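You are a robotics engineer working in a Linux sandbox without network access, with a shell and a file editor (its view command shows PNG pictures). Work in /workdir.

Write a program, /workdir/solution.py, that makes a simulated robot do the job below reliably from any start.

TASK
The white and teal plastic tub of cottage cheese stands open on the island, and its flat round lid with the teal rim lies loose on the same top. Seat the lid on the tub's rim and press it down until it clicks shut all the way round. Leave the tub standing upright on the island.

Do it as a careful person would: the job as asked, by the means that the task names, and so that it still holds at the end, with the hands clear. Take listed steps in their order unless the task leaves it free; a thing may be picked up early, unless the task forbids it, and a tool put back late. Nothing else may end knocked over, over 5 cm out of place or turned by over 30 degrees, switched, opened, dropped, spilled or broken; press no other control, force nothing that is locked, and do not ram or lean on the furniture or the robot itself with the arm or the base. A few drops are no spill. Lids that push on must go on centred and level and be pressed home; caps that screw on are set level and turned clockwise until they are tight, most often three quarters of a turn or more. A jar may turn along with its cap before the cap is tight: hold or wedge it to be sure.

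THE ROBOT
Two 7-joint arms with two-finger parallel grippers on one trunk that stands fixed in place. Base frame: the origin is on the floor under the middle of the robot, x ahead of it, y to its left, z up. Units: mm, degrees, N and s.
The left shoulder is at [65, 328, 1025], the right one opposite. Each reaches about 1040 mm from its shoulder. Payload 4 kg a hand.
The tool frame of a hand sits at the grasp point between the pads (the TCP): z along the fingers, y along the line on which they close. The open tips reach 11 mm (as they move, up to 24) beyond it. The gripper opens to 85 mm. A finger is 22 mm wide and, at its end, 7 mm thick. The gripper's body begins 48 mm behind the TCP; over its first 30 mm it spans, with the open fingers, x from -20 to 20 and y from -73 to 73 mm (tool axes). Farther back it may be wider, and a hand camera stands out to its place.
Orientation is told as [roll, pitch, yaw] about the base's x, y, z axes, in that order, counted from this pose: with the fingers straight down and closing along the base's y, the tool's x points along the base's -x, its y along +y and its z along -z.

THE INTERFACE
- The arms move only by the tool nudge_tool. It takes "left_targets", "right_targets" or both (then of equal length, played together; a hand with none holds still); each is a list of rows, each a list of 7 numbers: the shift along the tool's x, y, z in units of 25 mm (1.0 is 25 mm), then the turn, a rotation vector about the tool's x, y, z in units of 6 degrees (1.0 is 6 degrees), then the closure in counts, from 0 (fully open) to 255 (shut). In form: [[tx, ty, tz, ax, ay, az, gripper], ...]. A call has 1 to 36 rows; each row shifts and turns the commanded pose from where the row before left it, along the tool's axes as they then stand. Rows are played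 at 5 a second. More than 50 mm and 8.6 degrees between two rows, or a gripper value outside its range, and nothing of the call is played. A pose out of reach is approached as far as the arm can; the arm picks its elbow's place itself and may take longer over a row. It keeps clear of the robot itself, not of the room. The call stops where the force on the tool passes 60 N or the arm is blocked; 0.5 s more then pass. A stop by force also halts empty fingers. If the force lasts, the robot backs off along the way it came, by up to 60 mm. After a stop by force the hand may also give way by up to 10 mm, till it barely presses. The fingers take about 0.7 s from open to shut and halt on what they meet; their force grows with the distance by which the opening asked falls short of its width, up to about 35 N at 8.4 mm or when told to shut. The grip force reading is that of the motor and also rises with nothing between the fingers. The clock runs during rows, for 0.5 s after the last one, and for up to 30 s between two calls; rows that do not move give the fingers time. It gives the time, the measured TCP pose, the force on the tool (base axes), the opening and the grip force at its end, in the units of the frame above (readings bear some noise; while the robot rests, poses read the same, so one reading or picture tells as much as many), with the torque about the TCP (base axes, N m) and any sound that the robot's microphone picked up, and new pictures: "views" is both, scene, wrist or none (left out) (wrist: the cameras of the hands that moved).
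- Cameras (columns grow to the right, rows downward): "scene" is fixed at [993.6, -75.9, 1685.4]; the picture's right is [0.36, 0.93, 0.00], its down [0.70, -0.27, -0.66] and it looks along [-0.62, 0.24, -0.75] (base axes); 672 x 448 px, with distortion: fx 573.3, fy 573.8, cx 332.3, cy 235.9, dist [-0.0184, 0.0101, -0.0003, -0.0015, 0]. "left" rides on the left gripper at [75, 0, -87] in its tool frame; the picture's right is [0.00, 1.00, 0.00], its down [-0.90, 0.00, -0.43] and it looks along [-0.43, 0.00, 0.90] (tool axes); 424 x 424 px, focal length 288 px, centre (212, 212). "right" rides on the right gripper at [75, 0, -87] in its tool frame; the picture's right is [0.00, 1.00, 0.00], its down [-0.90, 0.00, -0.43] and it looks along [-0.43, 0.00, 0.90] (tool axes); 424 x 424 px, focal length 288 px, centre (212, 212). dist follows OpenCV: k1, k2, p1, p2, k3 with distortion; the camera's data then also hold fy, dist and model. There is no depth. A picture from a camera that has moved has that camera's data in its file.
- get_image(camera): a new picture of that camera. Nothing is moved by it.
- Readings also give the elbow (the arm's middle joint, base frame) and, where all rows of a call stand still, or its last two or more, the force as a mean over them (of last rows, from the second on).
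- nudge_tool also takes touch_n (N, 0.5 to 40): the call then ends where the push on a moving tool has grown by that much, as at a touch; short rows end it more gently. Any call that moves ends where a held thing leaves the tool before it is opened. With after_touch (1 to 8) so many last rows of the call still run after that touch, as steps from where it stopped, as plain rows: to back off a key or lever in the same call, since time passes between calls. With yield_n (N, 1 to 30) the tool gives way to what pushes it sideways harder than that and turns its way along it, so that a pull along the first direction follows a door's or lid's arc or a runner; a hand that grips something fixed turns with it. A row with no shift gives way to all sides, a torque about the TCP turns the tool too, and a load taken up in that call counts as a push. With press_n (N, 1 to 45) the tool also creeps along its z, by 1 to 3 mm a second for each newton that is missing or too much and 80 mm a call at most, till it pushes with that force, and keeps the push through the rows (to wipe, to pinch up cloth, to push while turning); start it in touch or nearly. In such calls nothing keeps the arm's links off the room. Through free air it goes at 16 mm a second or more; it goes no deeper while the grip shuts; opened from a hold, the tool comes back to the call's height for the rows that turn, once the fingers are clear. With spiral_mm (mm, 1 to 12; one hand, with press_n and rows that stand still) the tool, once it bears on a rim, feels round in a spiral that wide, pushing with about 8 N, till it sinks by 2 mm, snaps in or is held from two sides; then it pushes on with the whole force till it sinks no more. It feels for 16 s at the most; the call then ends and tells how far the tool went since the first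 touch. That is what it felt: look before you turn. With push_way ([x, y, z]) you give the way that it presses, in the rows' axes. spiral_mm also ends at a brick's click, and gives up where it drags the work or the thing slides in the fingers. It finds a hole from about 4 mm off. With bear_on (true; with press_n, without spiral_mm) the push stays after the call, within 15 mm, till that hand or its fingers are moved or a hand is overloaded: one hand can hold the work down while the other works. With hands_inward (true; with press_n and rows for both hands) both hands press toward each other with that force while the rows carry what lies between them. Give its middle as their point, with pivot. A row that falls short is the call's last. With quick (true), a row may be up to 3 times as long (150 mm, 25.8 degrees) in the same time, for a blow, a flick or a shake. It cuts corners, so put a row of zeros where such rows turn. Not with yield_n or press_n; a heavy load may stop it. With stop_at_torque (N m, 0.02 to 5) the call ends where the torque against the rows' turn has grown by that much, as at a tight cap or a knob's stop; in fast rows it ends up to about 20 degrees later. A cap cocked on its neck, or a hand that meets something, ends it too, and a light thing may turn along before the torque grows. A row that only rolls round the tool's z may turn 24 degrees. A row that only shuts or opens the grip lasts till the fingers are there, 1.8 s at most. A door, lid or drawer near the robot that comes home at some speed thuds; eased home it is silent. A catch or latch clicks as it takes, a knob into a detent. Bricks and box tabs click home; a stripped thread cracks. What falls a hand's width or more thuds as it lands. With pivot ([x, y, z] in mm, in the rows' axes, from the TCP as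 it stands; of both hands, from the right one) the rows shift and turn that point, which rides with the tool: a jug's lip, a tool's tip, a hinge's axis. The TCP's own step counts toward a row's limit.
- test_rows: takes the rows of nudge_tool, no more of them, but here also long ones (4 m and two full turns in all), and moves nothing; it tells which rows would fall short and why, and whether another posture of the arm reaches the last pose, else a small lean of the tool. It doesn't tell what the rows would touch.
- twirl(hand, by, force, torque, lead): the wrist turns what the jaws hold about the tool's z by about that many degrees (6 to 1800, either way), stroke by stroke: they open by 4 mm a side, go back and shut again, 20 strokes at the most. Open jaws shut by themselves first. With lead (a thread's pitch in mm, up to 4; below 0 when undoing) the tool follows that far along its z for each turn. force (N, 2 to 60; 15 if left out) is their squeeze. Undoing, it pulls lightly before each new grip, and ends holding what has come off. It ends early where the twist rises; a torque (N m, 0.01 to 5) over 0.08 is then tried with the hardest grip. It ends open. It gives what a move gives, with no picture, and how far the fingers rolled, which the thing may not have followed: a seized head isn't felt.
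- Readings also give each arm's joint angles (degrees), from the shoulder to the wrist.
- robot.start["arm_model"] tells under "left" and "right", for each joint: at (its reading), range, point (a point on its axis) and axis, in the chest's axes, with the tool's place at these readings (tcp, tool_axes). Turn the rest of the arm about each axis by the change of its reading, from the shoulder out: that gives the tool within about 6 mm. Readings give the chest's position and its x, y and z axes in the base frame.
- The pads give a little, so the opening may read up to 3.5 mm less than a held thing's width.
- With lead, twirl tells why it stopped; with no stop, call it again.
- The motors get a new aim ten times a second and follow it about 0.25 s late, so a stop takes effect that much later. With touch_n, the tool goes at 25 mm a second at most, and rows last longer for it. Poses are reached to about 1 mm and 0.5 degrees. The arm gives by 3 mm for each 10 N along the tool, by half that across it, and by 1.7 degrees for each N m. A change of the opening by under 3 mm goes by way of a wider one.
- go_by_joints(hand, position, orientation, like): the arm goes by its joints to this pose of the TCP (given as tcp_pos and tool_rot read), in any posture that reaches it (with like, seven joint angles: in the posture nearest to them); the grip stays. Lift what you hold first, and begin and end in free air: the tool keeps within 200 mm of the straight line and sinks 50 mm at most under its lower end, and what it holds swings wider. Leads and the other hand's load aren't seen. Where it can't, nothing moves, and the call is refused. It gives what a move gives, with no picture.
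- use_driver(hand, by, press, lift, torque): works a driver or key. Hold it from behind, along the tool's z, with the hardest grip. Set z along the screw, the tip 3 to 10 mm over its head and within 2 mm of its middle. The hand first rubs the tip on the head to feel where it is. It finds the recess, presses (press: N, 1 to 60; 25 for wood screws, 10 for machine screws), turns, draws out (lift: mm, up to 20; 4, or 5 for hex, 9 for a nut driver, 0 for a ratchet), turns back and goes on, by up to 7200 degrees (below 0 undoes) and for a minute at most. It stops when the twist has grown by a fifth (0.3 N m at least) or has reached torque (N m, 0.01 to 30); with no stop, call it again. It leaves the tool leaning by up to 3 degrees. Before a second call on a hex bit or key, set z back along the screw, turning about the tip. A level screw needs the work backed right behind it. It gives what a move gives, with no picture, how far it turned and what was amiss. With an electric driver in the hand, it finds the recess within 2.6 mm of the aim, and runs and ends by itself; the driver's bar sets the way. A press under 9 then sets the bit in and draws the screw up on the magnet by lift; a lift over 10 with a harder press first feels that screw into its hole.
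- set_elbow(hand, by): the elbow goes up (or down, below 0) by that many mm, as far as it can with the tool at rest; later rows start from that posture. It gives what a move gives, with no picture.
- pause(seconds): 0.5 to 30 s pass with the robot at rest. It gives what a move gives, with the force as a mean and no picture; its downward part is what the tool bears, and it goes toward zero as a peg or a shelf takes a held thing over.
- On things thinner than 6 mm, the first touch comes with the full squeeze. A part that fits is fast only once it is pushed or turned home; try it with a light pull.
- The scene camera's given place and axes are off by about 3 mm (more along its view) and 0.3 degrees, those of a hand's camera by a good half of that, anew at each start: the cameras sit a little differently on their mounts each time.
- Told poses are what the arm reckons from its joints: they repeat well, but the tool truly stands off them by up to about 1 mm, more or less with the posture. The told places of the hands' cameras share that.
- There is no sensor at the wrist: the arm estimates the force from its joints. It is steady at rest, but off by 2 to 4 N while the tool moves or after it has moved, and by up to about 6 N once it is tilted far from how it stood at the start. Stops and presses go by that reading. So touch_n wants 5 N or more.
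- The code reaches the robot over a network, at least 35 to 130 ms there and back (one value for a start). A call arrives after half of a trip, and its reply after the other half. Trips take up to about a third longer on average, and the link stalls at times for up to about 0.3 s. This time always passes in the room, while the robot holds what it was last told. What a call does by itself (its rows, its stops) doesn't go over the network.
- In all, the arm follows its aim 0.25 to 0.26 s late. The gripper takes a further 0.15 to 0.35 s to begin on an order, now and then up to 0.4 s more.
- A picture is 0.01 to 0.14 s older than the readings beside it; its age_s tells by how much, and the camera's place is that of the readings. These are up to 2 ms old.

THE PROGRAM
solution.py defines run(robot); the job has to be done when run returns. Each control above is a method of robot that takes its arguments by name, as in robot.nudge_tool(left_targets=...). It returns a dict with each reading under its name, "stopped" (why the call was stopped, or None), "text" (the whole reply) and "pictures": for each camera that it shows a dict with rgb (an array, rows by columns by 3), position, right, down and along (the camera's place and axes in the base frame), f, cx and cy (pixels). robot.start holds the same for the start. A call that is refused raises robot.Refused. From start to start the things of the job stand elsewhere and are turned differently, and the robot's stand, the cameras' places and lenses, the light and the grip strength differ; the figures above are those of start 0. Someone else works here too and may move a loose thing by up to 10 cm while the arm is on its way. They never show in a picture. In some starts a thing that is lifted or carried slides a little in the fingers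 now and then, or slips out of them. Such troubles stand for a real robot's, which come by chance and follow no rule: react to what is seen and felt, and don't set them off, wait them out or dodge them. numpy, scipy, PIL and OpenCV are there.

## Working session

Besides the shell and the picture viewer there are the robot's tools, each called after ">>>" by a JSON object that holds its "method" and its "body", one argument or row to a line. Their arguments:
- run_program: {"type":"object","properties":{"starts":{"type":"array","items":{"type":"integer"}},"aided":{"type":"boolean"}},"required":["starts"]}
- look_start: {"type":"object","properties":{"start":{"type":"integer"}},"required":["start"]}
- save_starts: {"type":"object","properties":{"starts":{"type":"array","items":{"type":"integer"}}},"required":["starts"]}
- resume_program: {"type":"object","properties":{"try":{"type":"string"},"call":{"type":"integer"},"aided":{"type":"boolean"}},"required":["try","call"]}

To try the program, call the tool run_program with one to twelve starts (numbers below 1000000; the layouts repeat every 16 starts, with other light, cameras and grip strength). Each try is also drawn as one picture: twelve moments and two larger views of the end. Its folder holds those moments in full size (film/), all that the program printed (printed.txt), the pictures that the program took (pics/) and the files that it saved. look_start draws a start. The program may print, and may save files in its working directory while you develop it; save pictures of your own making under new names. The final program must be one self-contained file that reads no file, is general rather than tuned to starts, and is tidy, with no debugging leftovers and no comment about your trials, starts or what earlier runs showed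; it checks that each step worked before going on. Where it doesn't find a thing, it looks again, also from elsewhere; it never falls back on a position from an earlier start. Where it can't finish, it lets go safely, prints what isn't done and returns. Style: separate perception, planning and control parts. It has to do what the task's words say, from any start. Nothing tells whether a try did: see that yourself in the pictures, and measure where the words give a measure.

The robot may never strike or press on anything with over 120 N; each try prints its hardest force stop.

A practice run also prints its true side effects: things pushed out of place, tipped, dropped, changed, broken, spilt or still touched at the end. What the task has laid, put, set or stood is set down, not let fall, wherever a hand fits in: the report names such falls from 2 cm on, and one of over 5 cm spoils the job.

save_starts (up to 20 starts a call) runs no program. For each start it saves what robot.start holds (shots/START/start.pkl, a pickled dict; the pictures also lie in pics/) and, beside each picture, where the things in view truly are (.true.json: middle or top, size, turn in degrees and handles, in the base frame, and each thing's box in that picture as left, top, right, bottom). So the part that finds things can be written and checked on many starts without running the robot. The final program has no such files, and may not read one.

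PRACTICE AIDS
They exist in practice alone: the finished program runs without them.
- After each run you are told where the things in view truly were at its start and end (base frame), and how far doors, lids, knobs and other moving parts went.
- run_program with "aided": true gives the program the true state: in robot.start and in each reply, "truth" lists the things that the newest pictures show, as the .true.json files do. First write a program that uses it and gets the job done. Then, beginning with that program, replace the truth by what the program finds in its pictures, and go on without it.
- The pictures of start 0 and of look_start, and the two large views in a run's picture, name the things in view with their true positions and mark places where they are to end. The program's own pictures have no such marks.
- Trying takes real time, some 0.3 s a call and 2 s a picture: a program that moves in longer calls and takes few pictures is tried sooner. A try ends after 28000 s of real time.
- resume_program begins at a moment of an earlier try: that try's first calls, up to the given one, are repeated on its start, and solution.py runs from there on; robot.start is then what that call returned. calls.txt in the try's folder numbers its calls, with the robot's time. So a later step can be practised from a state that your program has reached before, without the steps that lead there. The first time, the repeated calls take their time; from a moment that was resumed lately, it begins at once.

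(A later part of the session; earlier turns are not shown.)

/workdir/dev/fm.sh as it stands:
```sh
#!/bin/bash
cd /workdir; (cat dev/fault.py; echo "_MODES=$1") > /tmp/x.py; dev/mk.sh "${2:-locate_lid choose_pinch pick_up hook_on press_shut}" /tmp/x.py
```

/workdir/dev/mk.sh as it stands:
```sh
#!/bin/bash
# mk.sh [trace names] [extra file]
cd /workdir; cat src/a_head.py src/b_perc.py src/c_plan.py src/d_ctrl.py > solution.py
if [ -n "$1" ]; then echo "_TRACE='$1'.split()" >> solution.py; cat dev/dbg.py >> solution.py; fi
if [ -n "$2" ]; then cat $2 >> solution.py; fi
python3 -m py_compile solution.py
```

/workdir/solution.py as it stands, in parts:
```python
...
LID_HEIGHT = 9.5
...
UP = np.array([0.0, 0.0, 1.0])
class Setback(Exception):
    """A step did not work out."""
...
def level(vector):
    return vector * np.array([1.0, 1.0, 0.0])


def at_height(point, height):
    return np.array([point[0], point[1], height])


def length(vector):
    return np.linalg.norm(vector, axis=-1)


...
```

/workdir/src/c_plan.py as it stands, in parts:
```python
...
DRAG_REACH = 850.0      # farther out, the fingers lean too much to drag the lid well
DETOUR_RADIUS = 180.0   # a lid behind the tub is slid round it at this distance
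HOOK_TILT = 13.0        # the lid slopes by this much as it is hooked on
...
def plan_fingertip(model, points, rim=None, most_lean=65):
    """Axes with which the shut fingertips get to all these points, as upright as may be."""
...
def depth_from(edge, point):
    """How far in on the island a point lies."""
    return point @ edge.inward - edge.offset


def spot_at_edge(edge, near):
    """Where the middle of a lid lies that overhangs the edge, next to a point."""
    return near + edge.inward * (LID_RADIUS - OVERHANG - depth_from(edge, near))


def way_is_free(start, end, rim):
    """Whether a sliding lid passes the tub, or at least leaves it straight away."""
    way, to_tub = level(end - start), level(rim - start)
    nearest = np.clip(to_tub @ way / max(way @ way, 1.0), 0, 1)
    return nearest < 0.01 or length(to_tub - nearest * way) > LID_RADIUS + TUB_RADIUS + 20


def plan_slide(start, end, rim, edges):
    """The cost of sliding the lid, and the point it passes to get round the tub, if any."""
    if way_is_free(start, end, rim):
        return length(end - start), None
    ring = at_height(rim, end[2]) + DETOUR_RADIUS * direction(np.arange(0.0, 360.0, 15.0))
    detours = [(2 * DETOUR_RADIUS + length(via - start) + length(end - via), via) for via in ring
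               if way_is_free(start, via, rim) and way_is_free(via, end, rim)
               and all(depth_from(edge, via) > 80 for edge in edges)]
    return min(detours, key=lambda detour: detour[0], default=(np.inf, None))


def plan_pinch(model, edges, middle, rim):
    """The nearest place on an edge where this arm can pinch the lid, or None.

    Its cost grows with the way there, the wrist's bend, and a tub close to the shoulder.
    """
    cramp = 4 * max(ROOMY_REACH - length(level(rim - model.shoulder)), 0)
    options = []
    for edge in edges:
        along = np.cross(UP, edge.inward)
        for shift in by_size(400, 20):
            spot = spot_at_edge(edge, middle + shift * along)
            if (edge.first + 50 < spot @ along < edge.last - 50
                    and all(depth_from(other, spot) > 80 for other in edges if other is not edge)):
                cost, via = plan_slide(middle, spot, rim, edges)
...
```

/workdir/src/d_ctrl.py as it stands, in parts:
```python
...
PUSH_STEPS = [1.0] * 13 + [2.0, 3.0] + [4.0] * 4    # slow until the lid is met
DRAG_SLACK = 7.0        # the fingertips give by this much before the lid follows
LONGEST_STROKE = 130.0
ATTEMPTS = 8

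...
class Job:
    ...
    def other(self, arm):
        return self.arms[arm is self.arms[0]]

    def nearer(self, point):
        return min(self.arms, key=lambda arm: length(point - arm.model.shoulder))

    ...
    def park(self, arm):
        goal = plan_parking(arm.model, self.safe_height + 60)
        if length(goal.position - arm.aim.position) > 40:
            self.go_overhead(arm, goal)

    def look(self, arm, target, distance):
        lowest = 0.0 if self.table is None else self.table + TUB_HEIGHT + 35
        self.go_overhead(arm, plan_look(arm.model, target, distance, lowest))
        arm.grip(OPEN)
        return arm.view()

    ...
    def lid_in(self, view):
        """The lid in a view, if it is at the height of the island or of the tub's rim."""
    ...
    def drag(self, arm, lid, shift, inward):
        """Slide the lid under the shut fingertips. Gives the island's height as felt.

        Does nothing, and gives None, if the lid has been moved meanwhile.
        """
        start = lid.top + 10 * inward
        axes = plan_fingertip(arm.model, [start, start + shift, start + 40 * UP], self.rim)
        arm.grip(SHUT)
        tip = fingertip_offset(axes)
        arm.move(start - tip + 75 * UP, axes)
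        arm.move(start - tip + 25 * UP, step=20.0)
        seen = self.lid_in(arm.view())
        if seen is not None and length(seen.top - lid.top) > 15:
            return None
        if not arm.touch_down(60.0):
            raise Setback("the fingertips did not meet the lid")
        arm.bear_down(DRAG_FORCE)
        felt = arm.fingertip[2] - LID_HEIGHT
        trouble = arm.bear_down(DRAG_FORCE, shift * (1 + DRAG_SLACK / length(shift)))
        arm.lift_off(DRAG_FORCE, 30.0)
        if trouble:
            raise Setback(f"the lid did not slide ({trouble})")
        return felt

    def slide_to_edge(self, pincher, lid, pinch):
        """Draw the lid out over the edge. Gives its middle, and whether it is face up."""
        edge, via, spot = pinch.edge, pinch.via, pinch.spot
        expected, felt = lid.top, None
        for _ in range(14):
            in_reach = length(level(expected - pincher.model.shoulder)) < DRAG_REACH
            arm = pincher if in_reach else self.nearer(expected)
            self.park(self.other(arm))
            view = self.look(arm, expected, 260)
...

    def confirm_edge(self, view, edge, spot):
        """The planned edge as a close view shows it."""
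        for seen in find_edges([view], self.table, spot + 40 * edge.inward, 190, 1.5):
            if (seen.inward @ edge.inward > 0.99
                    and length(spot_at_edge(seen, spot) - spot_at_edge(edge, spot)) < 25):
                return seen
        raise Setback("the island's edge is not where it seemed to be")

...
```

>>> {"method": "run_program", "body": {
  "starts": [9,8,1,2,3,5,6,11],
  "aided": true
}}

```text
start 9: the program ran to its end; ended at 153 s after 131 calls; force stops 0; side effects: none; picture: runs/115_start9/film.png
truly, at the start (base frame, mm): dairy tub middle [778.0, -21.0, 969.0], turned 123.0 degrees; lid middle [679.0, -99.0, 919.0], turned -45.0 degrees
truly, at the end (base frame, mm): dairy tub middle [787.0, -27.0, 969.0], turned 137.0 degrees; lid middle [899.0, 54.0, 919.0], turned -45.0 degrees
truly, parts that move: island cupboard right door turns from 0 (shut) to 95 (open) degrees: 0 at the start, 0 to 0 on the way, 0 at the end
, True) tub[778, -21, 969]t0 lid[679, -99, 919]t0
17 choose_pinch ('right', 69, None, [630.0, -148.0, 919.0], 45, 1) tub[778, -21, 969]t0 lid[679, -99, 919]t0
85 pick_up None tub[778, -21, 969]t0 lid[678, -99, 1064]t24
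   >> TUB MOVED [778.0, -21.0, 969.0] [785. -26. 970.] 89.2
   INJECT drop tub[787, -27, 969]t0 lid[899, 54, 919]t180
!! 95.1 hook_on the lid has slipped out of the fingers tub[787, -27, 969]t0 lid[899, 54, 919]t180
Setback: the lid has slipped out of the fingers.
110 locate_lid (array([899.7,  51.6, 922.8]), False) tub[787, -27, 969]t0 lid[899, 54, 919]t180
110 choose_pinch ('right', 762, array([ 917.3, -155.3,  918.1]), [779.0, -292.0, 918.0], 45, 1) tub[787, -27, 969]t0 lid[899, 54, 919]t180
Setback: the fingertips cannot get at the lid.
117 locate_lid (array([899.8,  51.4, 922.8]), False) tub[787, -27, 969]t0 lid[899, 54, 919]t180
117 choose_pinch ('right', 783, array([ 917.3, -155.3,  918.1]), [766.0, -308.0, 918.0], 45, 1) tub[787, -27, 969]t0 lid[899, 54, 919]t180
Setback: the fingertips cannot get at the lid.
123 locate_lid (array([900.3,  51.1, 922.8]), False) tub[787, -27, 969]t0 lid[899, 54, 919]t180
123 choose_pinch ('right', 782, array([ 917.3, -155.3,  918.1]), [767.0, -309.0, 918.0], 45, 1) tub[787, -27, 969]t0 lid[899, 54, 919]t180
Setback: the fingertips cannot get at the lid.
130 locate_lid (array([900.4,  51. , 922.8]), False) tub[787, -27, 969]t0 lid[899, 54, 919]t180
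130 choose_pinch ('right', 783, array([ 917.3, -155.3,  918.1]), [765.0, -308.0, 918.0], 45, 1) tub[787, -27, 969]t0 lid[899, 54, 919]t180
Setback: the fingertips cannot get at the lid.
136 locate_lid (array([900.2,  51.1, 922.8]), False) tub[787, -27, 969]t0 lid[899, 54, 919]t180
136 choose_pinch ('right', 783, array([ 917.3, -155.3,  918.1]), [766.0, -309.0, 918.0], 45, 1) tub[787, -27, 969]t0 lid[899, 54, 919]t180
Setback: the fingertips cannot get at the lid.
143 locate_lid (array([900.7,  50.9, 922.8]), False) tub[787, -27, 969]t0 lid[899, 54, 919]t180
143 choose_pinch ('right', 782, array([ 917.3, -155.3,  918.1]), [767.0, -310.0, 918.0], 45, 1) tub[787, -27, 969]t0 lid[899, 54, 919]t180
Setback: the fingertips cannot get at the lid.
149 locate_lid (array([900.1,  51.1, 922.8]), False) tub[787, -27, 969]t0 lid[899, 54, 919]t180
149 choose_pinch ('right', 783, array([ 917.3, -155.3,  918.1]), [766.0, -309.0, 918.0], 45, 1) tub[787, -27, 969]t0 lid[899, 54, 919]t180
Setback: the fingertips cannot get at the lid.
Not done: the lid is not shut on the tub.

start 8: the program ran to its end; ended at 414 s after 239 calls; force stops 0; side effects: none; picture: runs/115_start8/film.png
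truly, at the start (base frame, mm): dairy tub middle [701.0, -67.0, 969.0], turned 176.0 degrees; lid middle [410.0, 50.0, 919.0], turned -90.0 degrees
truly, at the end (base frame, mm): dairy tub middle [701.0, -67.0, 969.0], turned 176.0 degrees; lid middle [701.0, -67.0, 1022.0], turned -101.0 degrees
MODE 8 beside
17 locate_lid (array([408.5,  48.7, 923.3]), True) tub[701, -67, 969]t0 lid[410, 50, 919]t0
17 choose_pinch ('right', 392, None, [451.0, -234.0, 919.0], 75, 1) tub[701, -67, 969]t0 lid[410, 50, 919]t0
137 pick_up None tub[701, -67, 969]t0 lid[479, -148, 955]t165
Setback: the lid sits badly in the fingers.
   stop 137.8 stopped in row 2 (right hand): the held thing left the tool; the commanded pose is now the measured one
162 locate_lid (array([509. , -74. , 922.9]), False) tub[701, -67, 969]t0 lid[510, -72, 919]t180
162 choose_pinch ('right', 262, None, [510.0, -236.0, 918.0], 75, 1) tub[701, -67, 969]t0 lid[510, -72, 919]t180
237 pick_up None tub[701, -67, 969]t0 lid[537, -138, 1082]t2
   INJECT drop tub[701, -67, 969]t0 lid[709, -174, 919]t180
!! 246.1 hook_on the lid has slipped out of the fingers tub[701, -67, 969]t0 lid[709, -174, 919]t180
Setback: the lid has slipped out of the fingers.
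263 locate_lid (array([ 707. , -175.7,  922.9]), False) tub[701, -67, 969]t0 lid[709, -174, 919]t180
263 choose_pinch ('right', 146, None, [707.0, -234.0, 918.0], 83, 1) tub[701, -67, 969]t0 lid[709, -174, 919]t180
319 pick_up None tub[701, -67, 969]t0 lid[706, -193, 1082]t2
348 hook_on [ -25.   61.   -3.   51.   99. -104. -157.] tub[701, -67, 969]t0 lid[708, -67, 1026]t7
   heard snap 376.0 {'touch_n': 38.0}
380 press_shut None tub[701, -67, 969]t0 lid[701, -67, 1022]t0
The lid is shut all round and the tub stands on the island.

start 1: the program ran to its end; ended at 303 s after 183 calls; force stops 0; side effects: none; picture: runs/115_start1/film.png
truly, at the start (base frame, mm): dairy tub middle [498.0, 258.0, 969.0], turned -131.0 degrees; lid middle [679.0, -99.0, 919.0], turned -45.0 degrees
truly, at the end (base frame, mm): dairy tub middle [499.0, 264.0, 969.0], turned -128.0 degrees; lid middle [499.0, 264.0, 1022.0], turned -50.0 degrees
truly, parts that move: island cupboard right door turns from 0 (shut) to 95 (open) degrees: 0 at the start, 0 to 0 on the way, 0 at the end
MODE 1 over 55 0
18 locate_lid (array([ 678.2, -101.3,  916.5]), True) tub[498, 258, 969]t0 lid[679, -99, 919]t0
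18 choose_pinch ('right', 64, None, [633.0, -147.0, 912.0], 45, 1) tub[498, 258, 969]t0 lid[679, -99, 919]t0
83 pick_up None tub[498, 258, 969]t0 lid[703, -72, 1083]t1
   >> TUB MOVED [496.0, 255.0, 971.0] [498. 264. 969.] 91.7
   INJECT drop tub[499, 264, 969]t0 lid[564, 341, 919]t180
!! 94.3 hook_on the lid has slipped out of the fingers tub[499, 264, 969]t0 lid[564, 341, 919]t180
Setback: the lid has slipped out of the fingers.
110 locate_lid (array([564.6, 342.7, 922.5]), False) tub[499, 264, 969]t0 lid[564, 341, 919]t180
110 choose_pinch ('left', 1095, None, [507.0, 627.0, 918.0], -30, -1) tub[499, 264, 969]t0 lid[564, 341, 919]t180
215 pick_up None tub[499, 264, 969]t0 lid[594, 577, 1081]t2
239 hook_on [ -73.   43.    4.   93.  100. -103. -133.] tub[499, 264, 969]t0 lid[501, 260, 1026]t6
   heard snap 266.6 {'touch_n': 38.0}
270 press_shut None tub[499, 264, 969]t0 lid[499, 264, 1022]t0
The lid is shut all round and the tub stands on the island.

start 2: the program ran to its end; ended at 320 s after 190 calls; force stops 0; side effects: none; picture: runs/115_start2/film.png
truly, at the start (base frame, mm): dairy tub middle [479.0, 175.0, 969.0], turned 15.0 degrees; lid middle [643.0, -63.0, 919.0], turned -45.0 degrees
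truly, at the end (base frame, mm): dairy tub middle [477.0, 180.0, 969.0], turned 18.0 degrees; lid middle [477.0, 180.0, 1022.0], turned 138.0 degrees
truly, parts that move: island cupboard right door turns from 0 (shut) to 95 (open) degrees: 0 at the start, 0 to 0 on the way, 0 at the end
MODE 2 over 55 0
17 locate_lid (array([642.9, -61.1, 923. ]), True) tub[479, 175, 969]t0 lid[643, -63, 919]t0
17 choose_pinch ('right', 78, None, [624.0, -137.0, 918.0], 45, 1) tub[479, 175, 969]t0 lid[643, -63, 919]t0
83 pick_up None tub[479, 175, 969]t0 lid[695, -67, 1082]t2
   >> TUB MOVED [477.0, 172.0, 971.0] [477. 182. 969.] 90.8
   INJECT drop tub[477, 182, 969]t0 lid[536, 333, 919]t180
!! 93.6 hook_on the lid has slipped out of the fingers tub[477, 182, 969]t0 lid[536, 333, 919]t180
Setback: the lid has slipped out of the fingers.
111 locate_lid (array([537.6, 331.4, 923. ]), False) tub[477, 182, 969]t0 lid[536, 333, 919]t180
111 choose_pinch ('right', 835, array([651.9, 133.4, 918.3]), [549.0, -56.0, 918.0], 60, 1) tub[477, 182, 969]t0 lid[536, 333, 919]t180
238 pick_up None tub[477, 180, 969]t0 lid[594, 30, 1081]t2
258 hook_on [-56.  77. -95. 129.   7. -14. -21.] tub[477, 180, 969]t0 lid[479, 184, 1026]t6
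   heard snap 284.4 {'touch_n': 38.0}
288 press_shut None tub[477, 180, 969]t0 lid[477, 180, 1022]t0
The lid is shut all round and the tub stands on the island.

start 3: the program ran to its end; ended at 332 s after 193 calls; force stops 0; side effects: none; picture: runs/115_start3/film.png
truly, at the start (base frame, mm): dairy tub middle [545.0, 59.0, 969.0], turned -99.0 degrees; lid middle [679.0, -99.0, 919.0], turned -45.0 degrees
truly, at the end (base frame, mm): dairy tub middle [549.0, 53.0, 969.0], turned -110.0 degrees; lid middle [549.0, 53.0, 1023.0], turned 146.0 degrees
truly, parts that move: island cupboard right door turns from 0 (shut) to 95 (open) degrees: 0 at the start, 0 to 0 on the way, 0 at the end
MODE 3 over 55 0
17 locate_lid (array([675.8, -98.9, 925.9]), True) tub[545, 59, 969]t0 lid[679, -99, 919]t0
17 choose_pinch ('right', 67, None, [629.0, -146.0, 921.0], 45, 1) tub[545, 59, 969]t0 lid[679, -99, 919]t0
87 pick_up None tub[545, 59, 969]t0 lid[703, -75, 1081]t1
   >> TUB MOVED [543.0, 55.0, 971.0] [548.  60. 969.] 96.6
   INJECT drop tub[548, 60, 969]t0 lid[616, 170, 919]t180
!! 99.2 hook_on the lid has slipped out of the fingers tub[548, 60, 969]t0 lid[616, 170, 919]t180
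Setback: the lid has slipped out of the fingers.
116 locate_lid (array([616.5, 172. , 922.5]), False) tub[548, 60, 969]t0 lid[616, 170, 919]t180
116 choose_pinch ('right', 728, array([723.9,  13.4, 917.8]), [625.0, -132.0, 918.0], 45, 1) tub[548, 60, 969]t0 lid[616, 170, 919]t180
   >> TUB MOVED [548.0, 60.0, 969.0] [549.  54. 969.] 144.0
245 pick_up None tub[549, 54, 969]t0 lid[689, -61, 1080]t3
268 hook_on [-61.  74. -92. 129.   5. -24. -20.] tub[549, 54, 969]t0 lid[550, 57, 1026]t5
   heard snap 294.9 {'touch_n': 38.0}
299 press_shut None tub[549, 54, 969]t0 lid[549, 53, 1023]t0
The lid is shut all round and the tub stands on the island.

start 5: the program ran to its end; ended at 346 s after 198 calls; force stops 0; side effects: none; picture: runs/115_start5/film.png
truly, at the start (base frame, mm): dairy tub middle [637.0, 131.0, 969.0], turned -118.0 degrees; lid middle [714.0, -134.0, 919.0], turned -45.0 degrees
truly, at the end (base frame, mm): dairy tub middle [641.0, 132.0, 969.0], turned -121.0 degrees; lid middle [641.0, 132.0, 1022.0], turned 133.0 degrees
truly, parts that move: island cupboard right door turns from 0 (shut) to 95 (open) degrees: 0 at the start, 0 to 0 on the way, 0 at the end
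MODE 5 over 55 0
18 locate_lid (array([ 716.9, -134.8,  923.8]), True) tub[637, 131, 969]t0 lid[714, -134, 919]t0
18 choose_pinch ('right', 66, None, [671.0, -182.0, 919.0], 45, 1) tub[637, 131, 969]t0 lid[714, -134, 919]t0
68 pick_up None tub[637, 131, 969]t0 lid[743, -107, 1082]t2
   >> TUB MOVED [634.0, 129.0, 971.0] [641. 131. 969.] 77.3
   INJECT drop tub[641, 133, 969]t0 lid[800, 269, 919]t180
!! 79.8 hook_on the lid has slipped out of the fingers tub[641, 133, 969]t0 lid[800, 269, 919]t180
Setback: the lid has slipped out of the fingers.
97 locate_lid (array([800.3, 266.2, 923. ]), False) tub[641, 133, 969]t0 lid[800, 269, 919]t180
97 choose_pinch ('right', 812, array([728. , -23.9, 918.3]), [625.0, -137.0, 918.0], 45, 1) tub[641, 133, 969]t0 lid[800, 269, 919]t180
251 pick_up None tub[641, 132, 969]t0 lid[693, -69, 1082]t2
277 hook_on [-60.  76. -94. 128.   1. -23. -16.] tub[641, 132, 969]t0 lid[644, 135, 1026]t6
   heard snap 307.5 {'touch_n': 38.0}
312 press_shut None tub[641, 132, 969]t0 lid[641, 132, 1022]t0
The lid is shut all round and the tub stands on the island.

start 6: the program ran to its end; ended at 312 s after 185 calls; force stops 0; side effects: none; picture: runs/115_start6/film.png
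truly, at the start (base frame, mm): dairy tub middle [544.0, 95.0, 969.0], turned -35.0 degrees; lid middle [679.0, -170.0, 919.0], turned -45.0 degrees
truly, at the end (base frame, mm): dairy tub middle [544.0, 99.0, 969.0], turned -35.0 degrees; lid middle [544.0, 99.0, 1022.0], turned -90.0 degrees
truly, parts that move: island cupboard right door turns from 0 (shut) to 95 (open) degrees: 0 at the start, 0 to 0 on the way, 0 at the end
MODE 6 over 55 10
18 locate_lid (array([ 679.8, -171.3,  919.8]), True) tub[544, 95, 969]t0 lid[679, -170, 919]t0
18 choose_pinch ('right', 64, None, [635.0, -217.0, 915.0], 45, 1) tub[544, 95, 969]t0 lid[679, -170, 919]t0
86 pick_up None tub[544, 95, 969]t0 lid[703, -145, 1082]t1
   >> TUB MOVED [542.0, 92.0, 971.0] [548.  93. 971.] 94.0
   >> TUB MOVED [548.0, 93.0, 971.0] [544.  99. 969.] 96.3
   INJECT drop tub[544, 99, 969]t0 lid[575, 230, 919]t180
!! 96.3 hook_on the lid has slipped out of the fingers tub[544, 99, 969]t0 lid[575, 230, 919]t180
Setback: the lid has slipped out of the fingers.
113 locate_lid (array([574.8, 227.7, 923.1]), False) tub[544, 99, 969]t0 lid[575, 230, 919]t180
113 choose_pinch ('left', 728, None, [490.0, 534.0, 918.0], -37, -1) tub[544, 99, 969]t0 lid[575, 230, 919]t180
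218 pick_up None tub[544, 99, 969]t0 lid[568, 475, 1081]t2
245 hook_on [ -70.   38.    2.  105.  105. -103. -126.] tub[544, 99, 969]t0 lid[544, 97, 1026]t4
   heard snap 273.6 {'touch_n': 38.0}
278 press_shut None tub[544, 99, 969]t0 lid[544, 99, 1022]t0
The lid is shut all round and the tub stands on the island.

start 11: the program ran to its end; ended at 258 s after 162 calls; force stops 0; side effects: none; picture: runs/115_start11/film.png
truly, at the start (base frame, mm): dairy tub middle [593.0, 104.0, 969.0], turned -79.0 degrees; lid middle [643.0, -134.0, 919.0], turned -45.0 degrees
truly, at the end (base frame, mm): dairy tub middle [595.0, 106.0, 969.0], turned -81.0 degrees; lid middle [672.0, 194.0, 919.0], turned -36.0 degrees
truly, parts that move: island cupboard right door turns from 0 (shut) to 95 (open) degrees: 0 at the start, 0 to 0 on the way, 0 at the end
8]), True) tub[593, 104, 969]t0 lid[643, -134, 919]t0
18 choose_pinch ('right', 67, None, [597.0, -182.0, 920.0], 45, 1) tub[593, 104, 969]t0 lid[643, -134, 919]t0
88 pick_up None tub[593, 104, 969]t0 lid[667, -109, 1082]t1
   >> TUB MOVED [590.0, 101.0, 971.0] [595. 106. 969.] 95.6
   INJECT drop tub[595, 106, 969]t0 lid[672, 194, 919]t180
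!! 98.2 hook_on the lid has slipped out of the fingers tub[595, 106, 969]t0 lid[672, 194, 919]t180
Setback: the lid has slipped out of the fingers.
115 locate_lid (array([674. , 196.4, 923.4]), False) tub[595, 106, 969]t0 lid[672, 194, 919]t180
115 choose_pinch ('right', 837, array([778. , 108. , 918.7]), [567.0, -141.0, 919.0], 53, 1) tub[595, 106, 969]t0 lid[672, 194, 919]t180
Setback: the fingertips cannot get at the lid.
136 locate_lid (array([674. , 196.2, 923.4]), False) tub[595, 106, 969]t0 lid[672, 194, 919]t180
144 choose_pinch ('right', 868, array([778. , 108. , 918.7]), [548.0, -129.0, 919.0], 60, 1) tub[595, 106, 969]t0 lid[672, 194, 919]t180
Setback: the fingertips cannot get at the lid.
158 locate_lid (array([674.2, 196.2, 923.4]), False) tub[595, 106, 969]t0 lid[672, 194, 919]t180
165 choose_pinch ('right', 868, array([778. , 108. , 918.7]), [549.0, -129.0, 919.0], 60, 1) tub[595, 106, 969]t0 lid[672, 194, 919]t180
Setback: the fingertips cannot get at the lid.
179 locate_lid (array([673.8, 196.1, 923.4]), False) tub[595, 106, 969]t0 lid[672, 194, 919]t180
186 choose_pinch ('right', 868, array([778. , 108. , 918.7]), [548.0, -129.0, 919.0], 60, 1) tub[595, 106, 969]t0 lid[672, 194, 919]t180
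Setback: the fingertips cannot get at the lid.
202 locate_lid (array([673.8, 196.1, 923.4]), False) tub[595, 106, 969]t0 lid[672, 194, 919]t180
209 choose_pinch ('right', 869, array([778. , 108. , 918.7]), [548.0, -129.0, 919.0], 60, 1) tub[595, 106, 969]t0 lid[672, 194, 919]t180
Setback: the fingertips cannot get at the lid.
224 locate_lid (array([674. , 196.1, 923.4]), False) tub[595, 106, 969]t0 lid[672, 194, 919]t180
231 choose_pinch ('right', 868, array([778. , 108. , 918.7]), [548.0, -129.0, 919.0], 60, 1) tub[595, 106, 969]t0 lid[672, 194, 919]t180
Setback: the fingertips cannot get at the lid.
246 locate_lid (array([674.2, 196.1, 923.4]), False) tub[595, 106, 969]t0 lid[672, 194, 919]t180
253 choose_pinch ('right', 868, array([778. , 108. , 918.7]), [549.0, -129.0, 919.0], 60, 1) tub[595, 106, 969]t0 lid[672, 194, 919]t180
Setback: the fingertips cannot get at the lid.
Not done: the lid is not shut on the tub.
```

```bash
cd /workdir; python3 - <<'EOF'
p='src/c_plan.py'; s=open(p).read()
s=s.replace('''               if way_is_free(start, via, rim) and way_is_free(via, end, rim)
               and all(depth_from(edge, via) > 80 for edge in edges)]
    return min(detours, key=lambda detour: detour[0], default=(np.inf, None))
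''','''               if way_is_free(start, via, rim) and way_is_free(via, end, rim)
               and length(level(via)) < DRAG_REACH
               and all(depth_from(edge, via) > 80 for edge in edges)]
    return min(detours, key=lambda detour: detour[0], default=(np.inf, None))


def plan_stroke(start, via, end):
    """The lid's next shift. A long way ends with a short stroke, which is more exact."""
    shift = level((end if via is None else via) - start)
    if length(shift) <= LONGEST_STROKE:
        return shift
    return shift * min(LONGEST_STROKE, length(shift) - 70) / length(shift)


def plan_drag(model, start, shift, rim):
    """Axes with which this arm's fingertips make a stroke."""
    return plan_fingertip(model, [start, start + shift, start + 40 * UP], rim)
''')
s=s.replace('''DETOUR_RADIUS = 180.0 ''','''LONGEST_STROKE = 130.0
DETOUR_RADIUS = 180.0 ''')
open(p,'w').write(s)
p='src/d_ctrl.py'; s=open(p).read()
s=s.replace('''LONGEST_STROKE = 130.0
''','')
s=s.replace('''        axes = plan_fingertip(arm.model, [start, start + shift, start + 40 * UP], self.rim)
''','''        axes = plan_drag(arm.model, start, shift, self.rim)
''')
old=s[s.index('    def slide_to_edge('):s.index('    def confirm_edge(')]
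new='''    def choose_dragger(self, pincher, start, shift):
        """The pinching arm, unless the lid is too far from it or the tub is in its way."""
        first = pincher
        if length(level(start - pincher.model.shoulder)) > DRAG_REACH:
            first = self.nearer(start)
        for arm in (first, self.other(first)):
            with suppress(Setback):
                plan_drag(arm.model, start, shift, self.rim)
                return arm
        return first

    def slide_to_edge(self, pincher, lid, pinch):
        """Draw the lid out over the edge. Gives its middle, and whether it is face up."""
        edge, via, spot = pinch.edge, pinch.via, pinch.spot
        expected, felt = lid.top, None
        for _ in range(14):
            if via is not None and length(via - expected) < 25:
                via = None
            arm = self.choose_dragger(pincher, expected + DRAG_INSET * edge.inward,
                                      plan_stroke(expected, via, spot))
            self.park(self.other(arm))
            view = self.look(arm, expected, 260)
            lid = self.lid_in(view)
            if lid is None or length(lid.top - expected) > 45:
                raise Setback("the lid is no longer where it was")
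            followed = felt is not None and length(lid.top - expected) < 20
            if followed and lid.face_up and not self.table_felt:
                self.table, self.table_felt = felt, True
                lid = self.lid_in(view) or lid
            shift = plan_stroke(lid.top, via, spot)
            if via is None and length(level(spot - lid.top)) <= LONGEST_STROKE:
                edge = self.confirm_edge(view, edge, spot)
                spot = spot_at_edge(edge, spot)
                shift = level(spot - lid.top)
                short = -shift @ edge.inward
                if (self.table_felt or followed) and -4 < short < 6 and length(shift) < 25:
                    return at_height(lid.top, self.table + LID_HEIGHT / 2), lid.face_up
            felt = self.drag(arm, lid, shift, edge.inward)
            expected = lid.top + (0 if felt is None else shift)
        raise Setback("the lid would not come to the edge")

'''
s=s.replace(old,new)
s=s.replace("start = lid.top + 10 * inward","start = lid.top + DRAG_INSET * inward")
s=s.replace('''DRAG_SLACK = 7.0 ''','''DRAG_INSET = 10.0       # the fingertips stay this far on the island's side of the lid's middle
DRAG_SLACK = 7.0 ''')
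open(p,'w').write(s)
EOF
dev/mk.sh; awk 'length>100' solution.py; python3 -m pyflakes solution.py 2>&1 | head
dev/fm.sh "{9:'over 55 0',11:'over 55 0',8:'over 55 0',10:'over 55 0',0:'over 55 10',7:'over 55 -15'}"
```

```text
python3.13: No module named pyflakes
```

>>> {"method": "run_program", "body": {
  "starts": [9,11,24,10,0,7],
  "aided": true
}}

```text
start 9: the program ran to its end; ended at 339 s after 192 calls; force stops 0; side effects: none; picture: runs/116_start9/film.png
truly, at the start (base frame, mm): dairy tub middle [778.0, -21.0, 969.0], turned 123.0 degrees; lid middle [679.0, -99.0, 919.0], turned -45.0 degrees
truly, at the end (base frame, mm): dairy tub middle [782.0, -18.0, 969.0], turned 122.0 degrees; lid middle [782.0, -18.0, 1022.0], turned 151.0 degrees
truly, parts that move: island cupboard right door turns from 0 (shut) to 95 (open) degrees: 0 at the start, 0 to 0 on the way, 0 at the end
MODE 9 over 55 0
17 locate_lid (array([678.5, -99.6, 923.5]), True) tub[778, -21, 969]t0 lid[679, -99, 919]t0
17 choose_pinch ('right', 68, None, [630.0, -148.0, 919.0], 45, 1) tub[778, -21, 969]t0 lid[679, -99, 919]t0
67 pick_up None tub[778, -21, 969]t0 lid[687, -92, 1081]t2
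   >> TUB MOVED [775.0, -22.0, 970.0] [782. -18. 969.] 74.6
   INJECT drop tub[782, -18, 969]t0 lid[905, 30, 919]t180
!! 77.2 hook_on the lid has slipped out of the fingers tub[782, -18, 969]t0 lid[905, 30, 919]t180
Setback: the lid has slipped out of the fingers.
92 locate_lid (array([905.4,  26.9, 922.6]), False) tub[782, -18, 969]t0 lid[905, 30, 919]t180
103 choose_pinch ('right', 893, array([782. , 160. , 917.9]), [556.0, -68.0, 918.0], 60, 1) tub[782, -18, 969]t0 lid[905, 30, 919]t180
260 pick_up None tub[782, -18, 969]t0 lid[607, 18, 1081]t3
281 hook_on [-57.  78. -96. 128.   2. -12. -15.] tub[782, -18, 969]t0 lid[784, -17, 1026]t5
   heard snap 300.7 {'press_n': 12.0}
305 press_shut None tub[782, -18, 969]t0 lid[782, -18, 1022]t0
The lid is shut all round and the tub stands on the island.

start 11: the program ran to its end; ended at 322 s after 184 calls; force stops 0; side effects: none; picture: runs/116_start11/film.png
truly, at the start (base frame, mm): dairy tub middle [593.0, 104.0, 969.0], turned -79.0 degrees; lid middle [643.0, -134.0, 919.0], turned -45.0 degrees
truly, at the end (base frame, mm): dairy tub middle [592.0, 102.0, 969.0], turned -79.0 degrees; lid middle [592.0, 102.0, 1022.0], turned 147.0 degrees
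truly, parts that move: island cupboard right door turns from 0 (shut) to 95 (open) degrees: 0 at the start, 0 to 0 on the way, 0 at the end
MODE 11 over 55 0
18 locate_lid (array([ 643.6, -135. ,  925. ]), True) tub[593, 104, 969]t0 lid[643, -134, 919]t0
18 choose_pinch ('right', 69, None, [611.0, -196.0, 920.0], 45, 1) tub[593, 104, 969]t0 lid[643, -134, 919]t0
87 pick_up None tub[593, 104, 969]t0 lid[682, -125, 1082]t2
   INJECT drop tub[592, 103, 969]t0 lid[689, 196, 919]t180
!! 97.7 hook_on the lid has slipped out of the fingers tub[592, 103, 969]t0 lid[689, 196, 919]t180
Setback: the lid has slipped out of the fingers.
114 locate_lid (array([690.9, 198.8, 923.3]), False) tub[592, 103, 969]t0 lid[689, 196, 919]t180
114 choose_pinch ('right', 803, array([745.9,  18. , 918.5]), [573.0, -147.0, 919.0], 53, 1) tub[592, 103, 969]t0 lid[689, 196, 919]t180
248 pick_up None tub[592, 103, 969]t0 lid[628, -71, 1083]t2
273 hook_on [-69.  78. -96. 130.   8.  -9. -21.] tub[592, 103, 969]t0 lid[592, 103, 1023]t0
   heard snap 284.1 {'touch_n': 38.0}
288 press_shut None tub[592, 103, 969]t0 lid[592, 103, 1022]t0
The lid is shut all round and the tub stands on the island.

start 24: the program ran to its end; ended at 457 s after 261 calls; force stops 0; side effects: none; picture: runs/116_start24/film.png
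truly, at the start (base frame, mm): dairy tub middle [701.0, -67.0, 969.0], turned 176.0 degrees; lid middle [410.0, 50.0, 919.0], turned -90.0 degrees
truly, at the end (base frame, mm): dairy tub middle [705.0, -63.0, 969.0], turned 178.0 degrees
MODE 8 over 55 0
17 locate_lid (array([410.1,  49.4, 923.9]), True) tub[701, -67, 969]t0 lid[410, 50, 919]t0
17 choose_pinch ('right', 391, None, [451.0, -233.0, 919.0], 75, 1) tub[701, -67, 969]t0 lid[410, 50, 919]t0
121 pick_up None tub[701, -67, 969]t0 lid[479, -133, 1082]t2
   >> TUB MOVED [697.0, -69.0, 971.0] [704. -64. 969.] 130.0
   INJECT drop tub[705, -63, 969]t0 lid[861, 1, 919]t180
!! 132.4 hook_on the lid has slipped out of the fingers tub[705, -63, 969]t0 lid[861, 1, 919]t180
Setback: the lid has slipped out of the fingers.
!! 192.4 locate_lid the lid is nowhere to be seen tub[705, -63, 969]t0 lid[861, 1, 919]t180
Setback: the lid is nowhere to be seen.
!! 232.3 locate_lid the lid is nowhere to be seen tub[705, -63, 969]t0 lid[861, 1, 919]t180
Setback: the lid is nowhere to be seen.
   reach 252.2 right row 16 (row 16: the arm would meet the other arm; short by 29.0 mm and 3.0 degrees)
   reach 253.8 right row 1 (row 1: the arm would meet the other arm; short by 31.0 mm and 3.0 degrees)
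!! 281.2 locate_lid the lid is nowhere to be seen tub[705, -63, 969]t0 lid[861, 1, 919]t180
Setback: the lid is nowhere to be seen.
!! 324.6 locate_lid the lid is nowhere to be seen tub[705, -63, 969]t0 lid[861, 1, 919]t180
Setback: the lid is nowhere to be seen.
!! 368.3 locate_lid the lid is nowhere to be seen tub[705, -63, 969]t0 lid[861, 1, 919]t180
Setback: the lid is nowhere to be seen.
!! 412.5 locate_lid the lid is nowhere to be seen tub[705, -63, 969]t0 lid[861, 1, 919]t180
Setback: the lid is nowhere to be seen.
!! 456.5 locate_lid the lid is nowhere to be seen tub[705, -63, 969]t0 lid[861, 1, 919]t180
Setback: the lid is nowhere to be seen.
Not done: the lid is not shut on the tub.

start 10: the program ran to its end; ended at 264 s after 161 calls; force stops 0; side effects: none; picture: runs/116_start10/film.png
truly, at the start (base frame, mm): dairy tub middle [452.0, 398.0, 969.0], turned -171.0 degrees; lid middle [679.0, -99.0, 919.0], turned -45.0 degrees
truly, at the end (base frame, mm): dairy tub middle [458.0, 404.0, 969.0], turned -175.0 degrees; lid middle [458.0, 404.0, 1022.0], turned -54.0 degrees
truly, parts that move: island cupboard right door turns from 0 (shut) to 95 (open) degrees: 0 at the start, 0 to 0 on the way, 0 at the end
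MODE 10 over 55 0
19 locate_lid (array([680. , -98. , 922.7]), True) tub[452, 398, 969]t0 lid[679, -99, 919]t0
19 choose_pinch ('right', 66, None, [634.0, -146.0, 918.0], 46, 1) tub[452, 398, 969]t0 lid[679, -99, 919]t0
84 pick_up None tub[452, 398, 969]t0 lid[701, -73, 1081]t2
   >> TUB MOVED [450.0, 394.0, 971.0] [458. 402. 969.] 94.6
   INJECT drop tub[458, 403, 969]t0 lid[515, 531, 919]t180
!! 97.1 hook_on the lid has slipped out of the fingers tub[458, 403, 969]t0 lid[515, 531, 919]t180
Setback: the lid has slipped out of the fingers.
113 locate_lid (array([514.5, 530.4, 922.7]), False) tub[458, 403, 969]t0 lid[515, 531, 919]t180
113 choose_pinch ('left', 1072, None, [505.0, 625.0, 918.0], -30, -1) tub[458, 403, 969]t0 lid[515, 531, 919]t180
174 pick_up None tub[458, 403, 969]t0 lid[592, 573, 1081]t3
196 hook_on [ -72.   42.    4.   94.  100. -103. -132.] tub[458, 403, 969]t0 lid[461, 401, 1026]t5
   heard snap 225.7 {'touch_n': 38.0}
230 press_shut None tub[458, 403, 969]t0 lid[458, 403, 1022]t0
The lid is shut all round and the tub stands on the island.

start 0: the program ran to its end; ended at 342 s after 190 calls; force stops 0; side effects: none; picture: runs/116_start0/film.png
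truly, at the start (base frame, mm): dairy tub middle [709.0, 247.0, 969.0], turned 84.0 degrees; lid middle [643.0, -64.0, 919.0], turned -45.0 degrees
truly, at the end (base frame, mm): dairy tub middle [711.0, 254.0, 969.0], turned 91.0 degrees; lid middle [711.0, 254.0, 1022.0], turned -48.0 degrees
truly, parts that move: island cupboard right door turns from 0 (shut) to 95 (open) degrees: 0 at the start, 0 to 0 on the way, 0 at the end
MODE 0 over 55 10
17 locate_lid (array([645.9, -65.2, 925.5]), True) tub[709, 247, 969]t0 lid[643, -64, 919]t0
17 choose_pinch ('right', 78, None, [627.0, -141.0, 921.0], 45, 1) tub[709, 247, 969]t0 lid[643, -64, 919]t0
85 pick_up None tub[709, 247, 969]t0 lid[697, -67, 1081]t1
   >> TUB MOVED [705.0, 246.0, 971.0] [711. 253. 969.] 94.3
   INJECT drop tub[711, 253, 969]t0 lid[769, 348, 919]t180
!! 96.7 hook_on the lid has slipped out of the fingers tub[711, 253, 969]t0 lid[769, 348, 919]t180
Setback: the lid has slipped out of the fingers.
112 locate_lid (array([768.7, 351.2, 923.5]), False) tub[711, 253, 969]t0 lid[769, 348, 919]t180
131 choose_pinch ('left', 528, None, [514.0, 697.0, 919.0], -31, -1) tub[711, 253, 969]t0 lid[769, 348, 919]t180
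267 pick_up None tub[711, 253, 969]t0 lid[596, 650, 1082]t2
293 hook_on [ -76.   50.    1.   76.  100. -104. -142.] tub[711, 253, 969]t0 lid[712, 252, 1026]t4
   heard snap 304.5 {'touch_n': 38.0}
308 press_shut None tub[711, 254, 969]t0 lid[711, 254, 1022]t0
The lid is shut all round and the tub stands on the island.

start 7: the program ran to its end; ended at 506 s after 292 calls; force stops 0; side effects: none; picture: runs/116_start7/film.png
truly, at the start (base frame, mm): dairy tub middle [737.0, 262.0, 969.0], turned -162.0 degrees
truly, at the end (base frame, mm): dairy tub middle [738.0, 266.0, 969.0], turned -162.0 degrees; lid middle [738.0, 266.0, 1022.0], turned 78.0 degrees
truly, parts that move: island cupboard right door turns from 0 (shut) to 95 (open) degrees: 0 at the start, 0 to 0 on the way, 0 at the end
MODE 7 over 55 -15
18 locate_lid (array([ 714.7, -134.3,  921.9]), True) tub[737, 262, 969]t0 lid[714, -134, 919]t0
18 choose_pinch ('right', 67, None, [668.0, -182.0, 917.0], 45, 1) tub[737, 262, 969]t0 lid[714, -134, 919]t0
86 pick_up None tub[737, 262, 969]t0 lid[739, -110, 1082]t2
   >> TUB MOVED [735.0, 260.0, 970.0] [738. 266. 969.] 94.5
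   INJECT drop tub[738, 266, 969]t0 lid[851, 331, 933]t162
!! 97.1 hook_on the lid has slipped out of the fingers tub[738, 266, 969]t0 lid[851, 331, 933]t162
Setback: the lid has slipped out of the fingers.
!! 149.3 locate_lid the lid is nowhere to be seen tub[738, 266, 969]t0 lid[851, 331, 933]t162
Setback: the lid is nowhere to be seen.
180 locate_lid (array([852.2, 331.1, 922.1]), False) tub[738, 266, 969]t0 lid[851, 331, 933]t162
180 choose_pinch ('left', 476, None, [570.0, 614.0, 917.0], -38, -1) tub[738, 266, 969]t0 lid[851, 331, 933]t162
Setback: the lid is no longer where it was.
186 locate_lid (array([851.7, 329.2, 922.1]), False) tub[738, 266, 969]t0 lid[851, 331, 933]t162
203 choose_pinch ('left', 478, None, [569.0, 614.0, 917.0], -38, -1) tub[738, 266, 969]t0 lid[851, 331, 933]t162
Setback: the lid is no longer where it was.
240 locate_lid (array([799.9, 388.2, 922.1]), False) tub[738, 266, 969]t0 lid[798, 391, 919]t180
248 choose_pinch ('left', 1053, array([586.1, 350. , 917.4]), [512.0, -22.0, 917.0], 31, 1) tub[738, 266, 969]t0 lid[798, 391, 919]t180
400 pick_up None tub[738, 266, 969]t0 lid[601, 28, 1081]t2
   reach 427.5 left  row 15 (row 15: the arm would meet the other arm; short by 17.0 mm and 2.0 degrees)
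!! 427.5 hook_on the left hand did not get there (left hand out of reach, approached as far as the arm can: row 15 (row 15: the arm would meet the other arm; short by 17.0 mm and 2.0 degrees)) tub[738, 266, 969]t0 lid[739, 265, 1026]t4
Setback: the left hand did not get there (left hand out of reach, approached as far as the arm can: row 15 (row 15: the arm would meet the other arm; short by 17.0 mm and 2.0 degrees)).
450 locate_lid (array([ 740.7,  262.5, 1026.4]), True) tub[738, 266, 969]t0 lid[739, 265, 1026]t4
   heard snap 468.0 {'touch_n': 38.0}
472 press_shut None tub[738, 266, 969]t0 lid[738, 266, 1022]t0
The lid is shut all round and the tub stands on the island.
```

```bash
cd /workdir; grep -n get_image runs/116_start24/calls.txt | sed -n 24,50p | tr '\n' ';'; echo; ls runs/116_start24/pics/*.png | sed -n 28,52p | xargs -n1 basename | tr '\n' ' '; cat dev/show.py; cat dev/lib.py | head -40
```

```text
84:84 165.3 s get_image;86:86 169.8 s get_image;89:89 176.2 s get_image;91:91 177.7 s get_image;93:93 180.2 s get_image;95:95 185.7 s get_image;97:97 187.8 s get_image;99:99 192.5 s get_image;100:100 192.6 s get_image;101:101 192.7 s get_image;102:102 192.8 s get_image;105:105 197.9 s get_image;107:107 201.3 s get_image;109:109 206.1 s get_image;111:111 208.2 s get_image;113:113 212.8 s get_image;116:116 218.5 s get_image;118:118 221.2 s get_image;120:120 225.8 s get_image;122:122 227.9 s get_image;124:124 232.4 s get_image;125:125 232.5 s get_image;126:126 232.6 s get_image;127:127 232.7 s get_image;130:130 237.8 s get_image;133:133 245.0 s get_image;135:135 248.3 s get_image;
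107_right.png 111_left.png 113_left.png 115_left.png 118_left.png 120_left.png 122_left.png 123_right.png 124_left.png 125_scene.png 128_right.png 130_right.png 133_right.png 135_right.png 137_right.png 141_left.png 143_left.png 145_left.png 147_left.png 150_left.png 151_right.png 152_left.png 153_scene.png 156_right.png 159_left.png import sys,glob,cv2,numpy as np
# show.py out cols scale files...
out,cols,sc=sys.argv[1],int(sys.argv[2]),float(sys.argv[3])
ims=[]
for f in sys.argv[4:]:
    im=cv2.imread(f);im=cv2.resize(im,None,fx=sc,fy=sc,interpolation=cv2.INTER_CUBIC if sc>1 else cv2.INTER_AREA)
    cv2.putText(im,'/'.join(f.split('/')[-3:][::2]),(4,14),0,.45,(0,255,255),1);ims.append(im)
H=max(i.shape[0] for i in ims);W=max(i.shape[1] for i in ims)
ims=[np.pad(i,((0,H-i.shape[0]),(0,W-i.shape[1]),(0,0))) for i in ims]
while len(ims)%cols: ims.append(ims[0]*0)
cv2.imwrite(out,np.vstack([np.hstack(ims[i:i+cols]) for i in range(0,len(ims),cols)]))
import numpy as np, cv2, pickle
from scipy.spatial.transform import Rotation as Rot
R0=np.diag([-1.,1.,-1.])
def rpy2R(r): return Rot.from_euler('xyz',r,degrees=True).as_matrix()@R0
def R2rpy(R): return Rot.from_matrix(R@R0.T).as_euler('xyz',degrees=True)
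def frame(z,y):
    z=np.array(z,float);z/=np.linalg.norm(z);y=np.array(y,float);y-=z*(y@z);y/=np.linalg.norm(y)
    return np.column_stack([np.cross(y,z),y,z])
def unit(a): return np.array([np.cos(np.radians(a)),np.sin(np.radians(a)),0.])
UP=np.array([0,0,1.])
class Bot:
    def __init__(s,robot):
        s.r=robot;s.last=robot.start;s.grip={'left':0,'right':0};s.n=0;s.mute=[]
        s.st=dict(robot.start)
    def pose(s,h): return np.array(s.st[h+'_tcp_pos'],float),rpy2R(s.st[h+'_tool_rot'])
    def rows(s,p,R,p1,R1,g,step=40,ang=7.5,n=None):
        rv=Rot.from_matrix(R.T@R1).as_rotvec(degrees=True)
        if n is None: n=max(1,int(np.ceil(max(np.linalg.norm(p1-p)/step,np.linalg.norm(rv)/ang))))
        out=[];dR=Rot.from_rotvec(rv/n,degrees=True).as_matrix()
        for i in range(n):
            out.append([*(R.T@(p1-p)/n/25),*(rv/n/6),g]);R=R@dR
        return [[float(v) for v in r] for r in out]
    def note(s,r,tag=''):
        s.last=r;s.st.update({k:v for k,v in r.items() if k not in('pictures',)})
        (print if not getattr(s,'quiet',0) or r['stopped'] or 'reach' in r['text'] else str.format)('##',tag,'|',r['text'].replace('\n',' ; ') if tag.startswith('!') else s.brief(r))
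        for c,p in (r.get('pictures') or {}).items():
            s.n+=1;pickle.dump({**p,'st':{k:v for k,v in s.st.items() if k not in('pictures','arm_model')}},open(f'p{s.n:03d}_{c}.pkl','wb'))
        return r
    def brief(s,r):
        keys=[k for k in r if k not in('pictures','text','truth') and 'joint' not in k and 'elbow' not in k and 'chest' not in k and r[k] is not None and not any(k.startswith(o+'_') for o in s.mute)]
        t=' '.join(f'{k}={r[k]}' for k in keys).replace('left_','L').replace('right_','R').replace(', ',',')
        if r.get('pictures'): t+=' TRUE '+' '.join(f"{q['name']}{q['centre']}t{q['tilt']}" for q in r.get('truth',[]) if q['name'] in ('lid','dairy tub'))
        return t
    def move(s,h,p1,R1=None,g=None,step=40,ang=7.5,hold=0,tag='',**kw):
        p,R=s.pose(h);R1=R if R1 is None else R1
        if g is not None:s.grip[h]=g
        rows=s.rows(p,R,np.array(p1,float),R1,s.grip[h],step,ang)+[[0,0,0,0,0,0,s.grip[h]]]*hold
        while len(rows)>36:
            s.note(s.r.nudge_tool(**{h+'_targets':rows[:36]}),tag);rows=rows[36:]
        return s.note(s.r.nudge_tool(**{h+'_targets':rows},**kw),tag)
```

```bash
cd /workdir; P=runs/116_start24/pics; python3 dev/show.py /tmp/m.png 4 0.75 $P/123_right.png $P/124_left.png $P/125_scene.png $P/128_right.png $P/130_right.png $P/133_right.png $P/135_right.png $P/137_right.png $P/141_left.png $P/143_left.png $P/145_left.png $P/147_left.png; cat $P/125_scene.json | head -c 600
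```

```text
{"position": [1123.4, -123.9, 1493.5], "right": [0.1187, 0.9929, 0.0], "down": [0.5688, -0.068, -0.8197], "along": [-0.8139, 0.0973, -0.5728], "f": 596.1, "cx": 332.3, "cy": 235.9, "fy": 596.7, "dist": [-0.0184, 0.0101, -0.0003, -0.0015, 0], "model": "radial", "age_s": 0.046}
```

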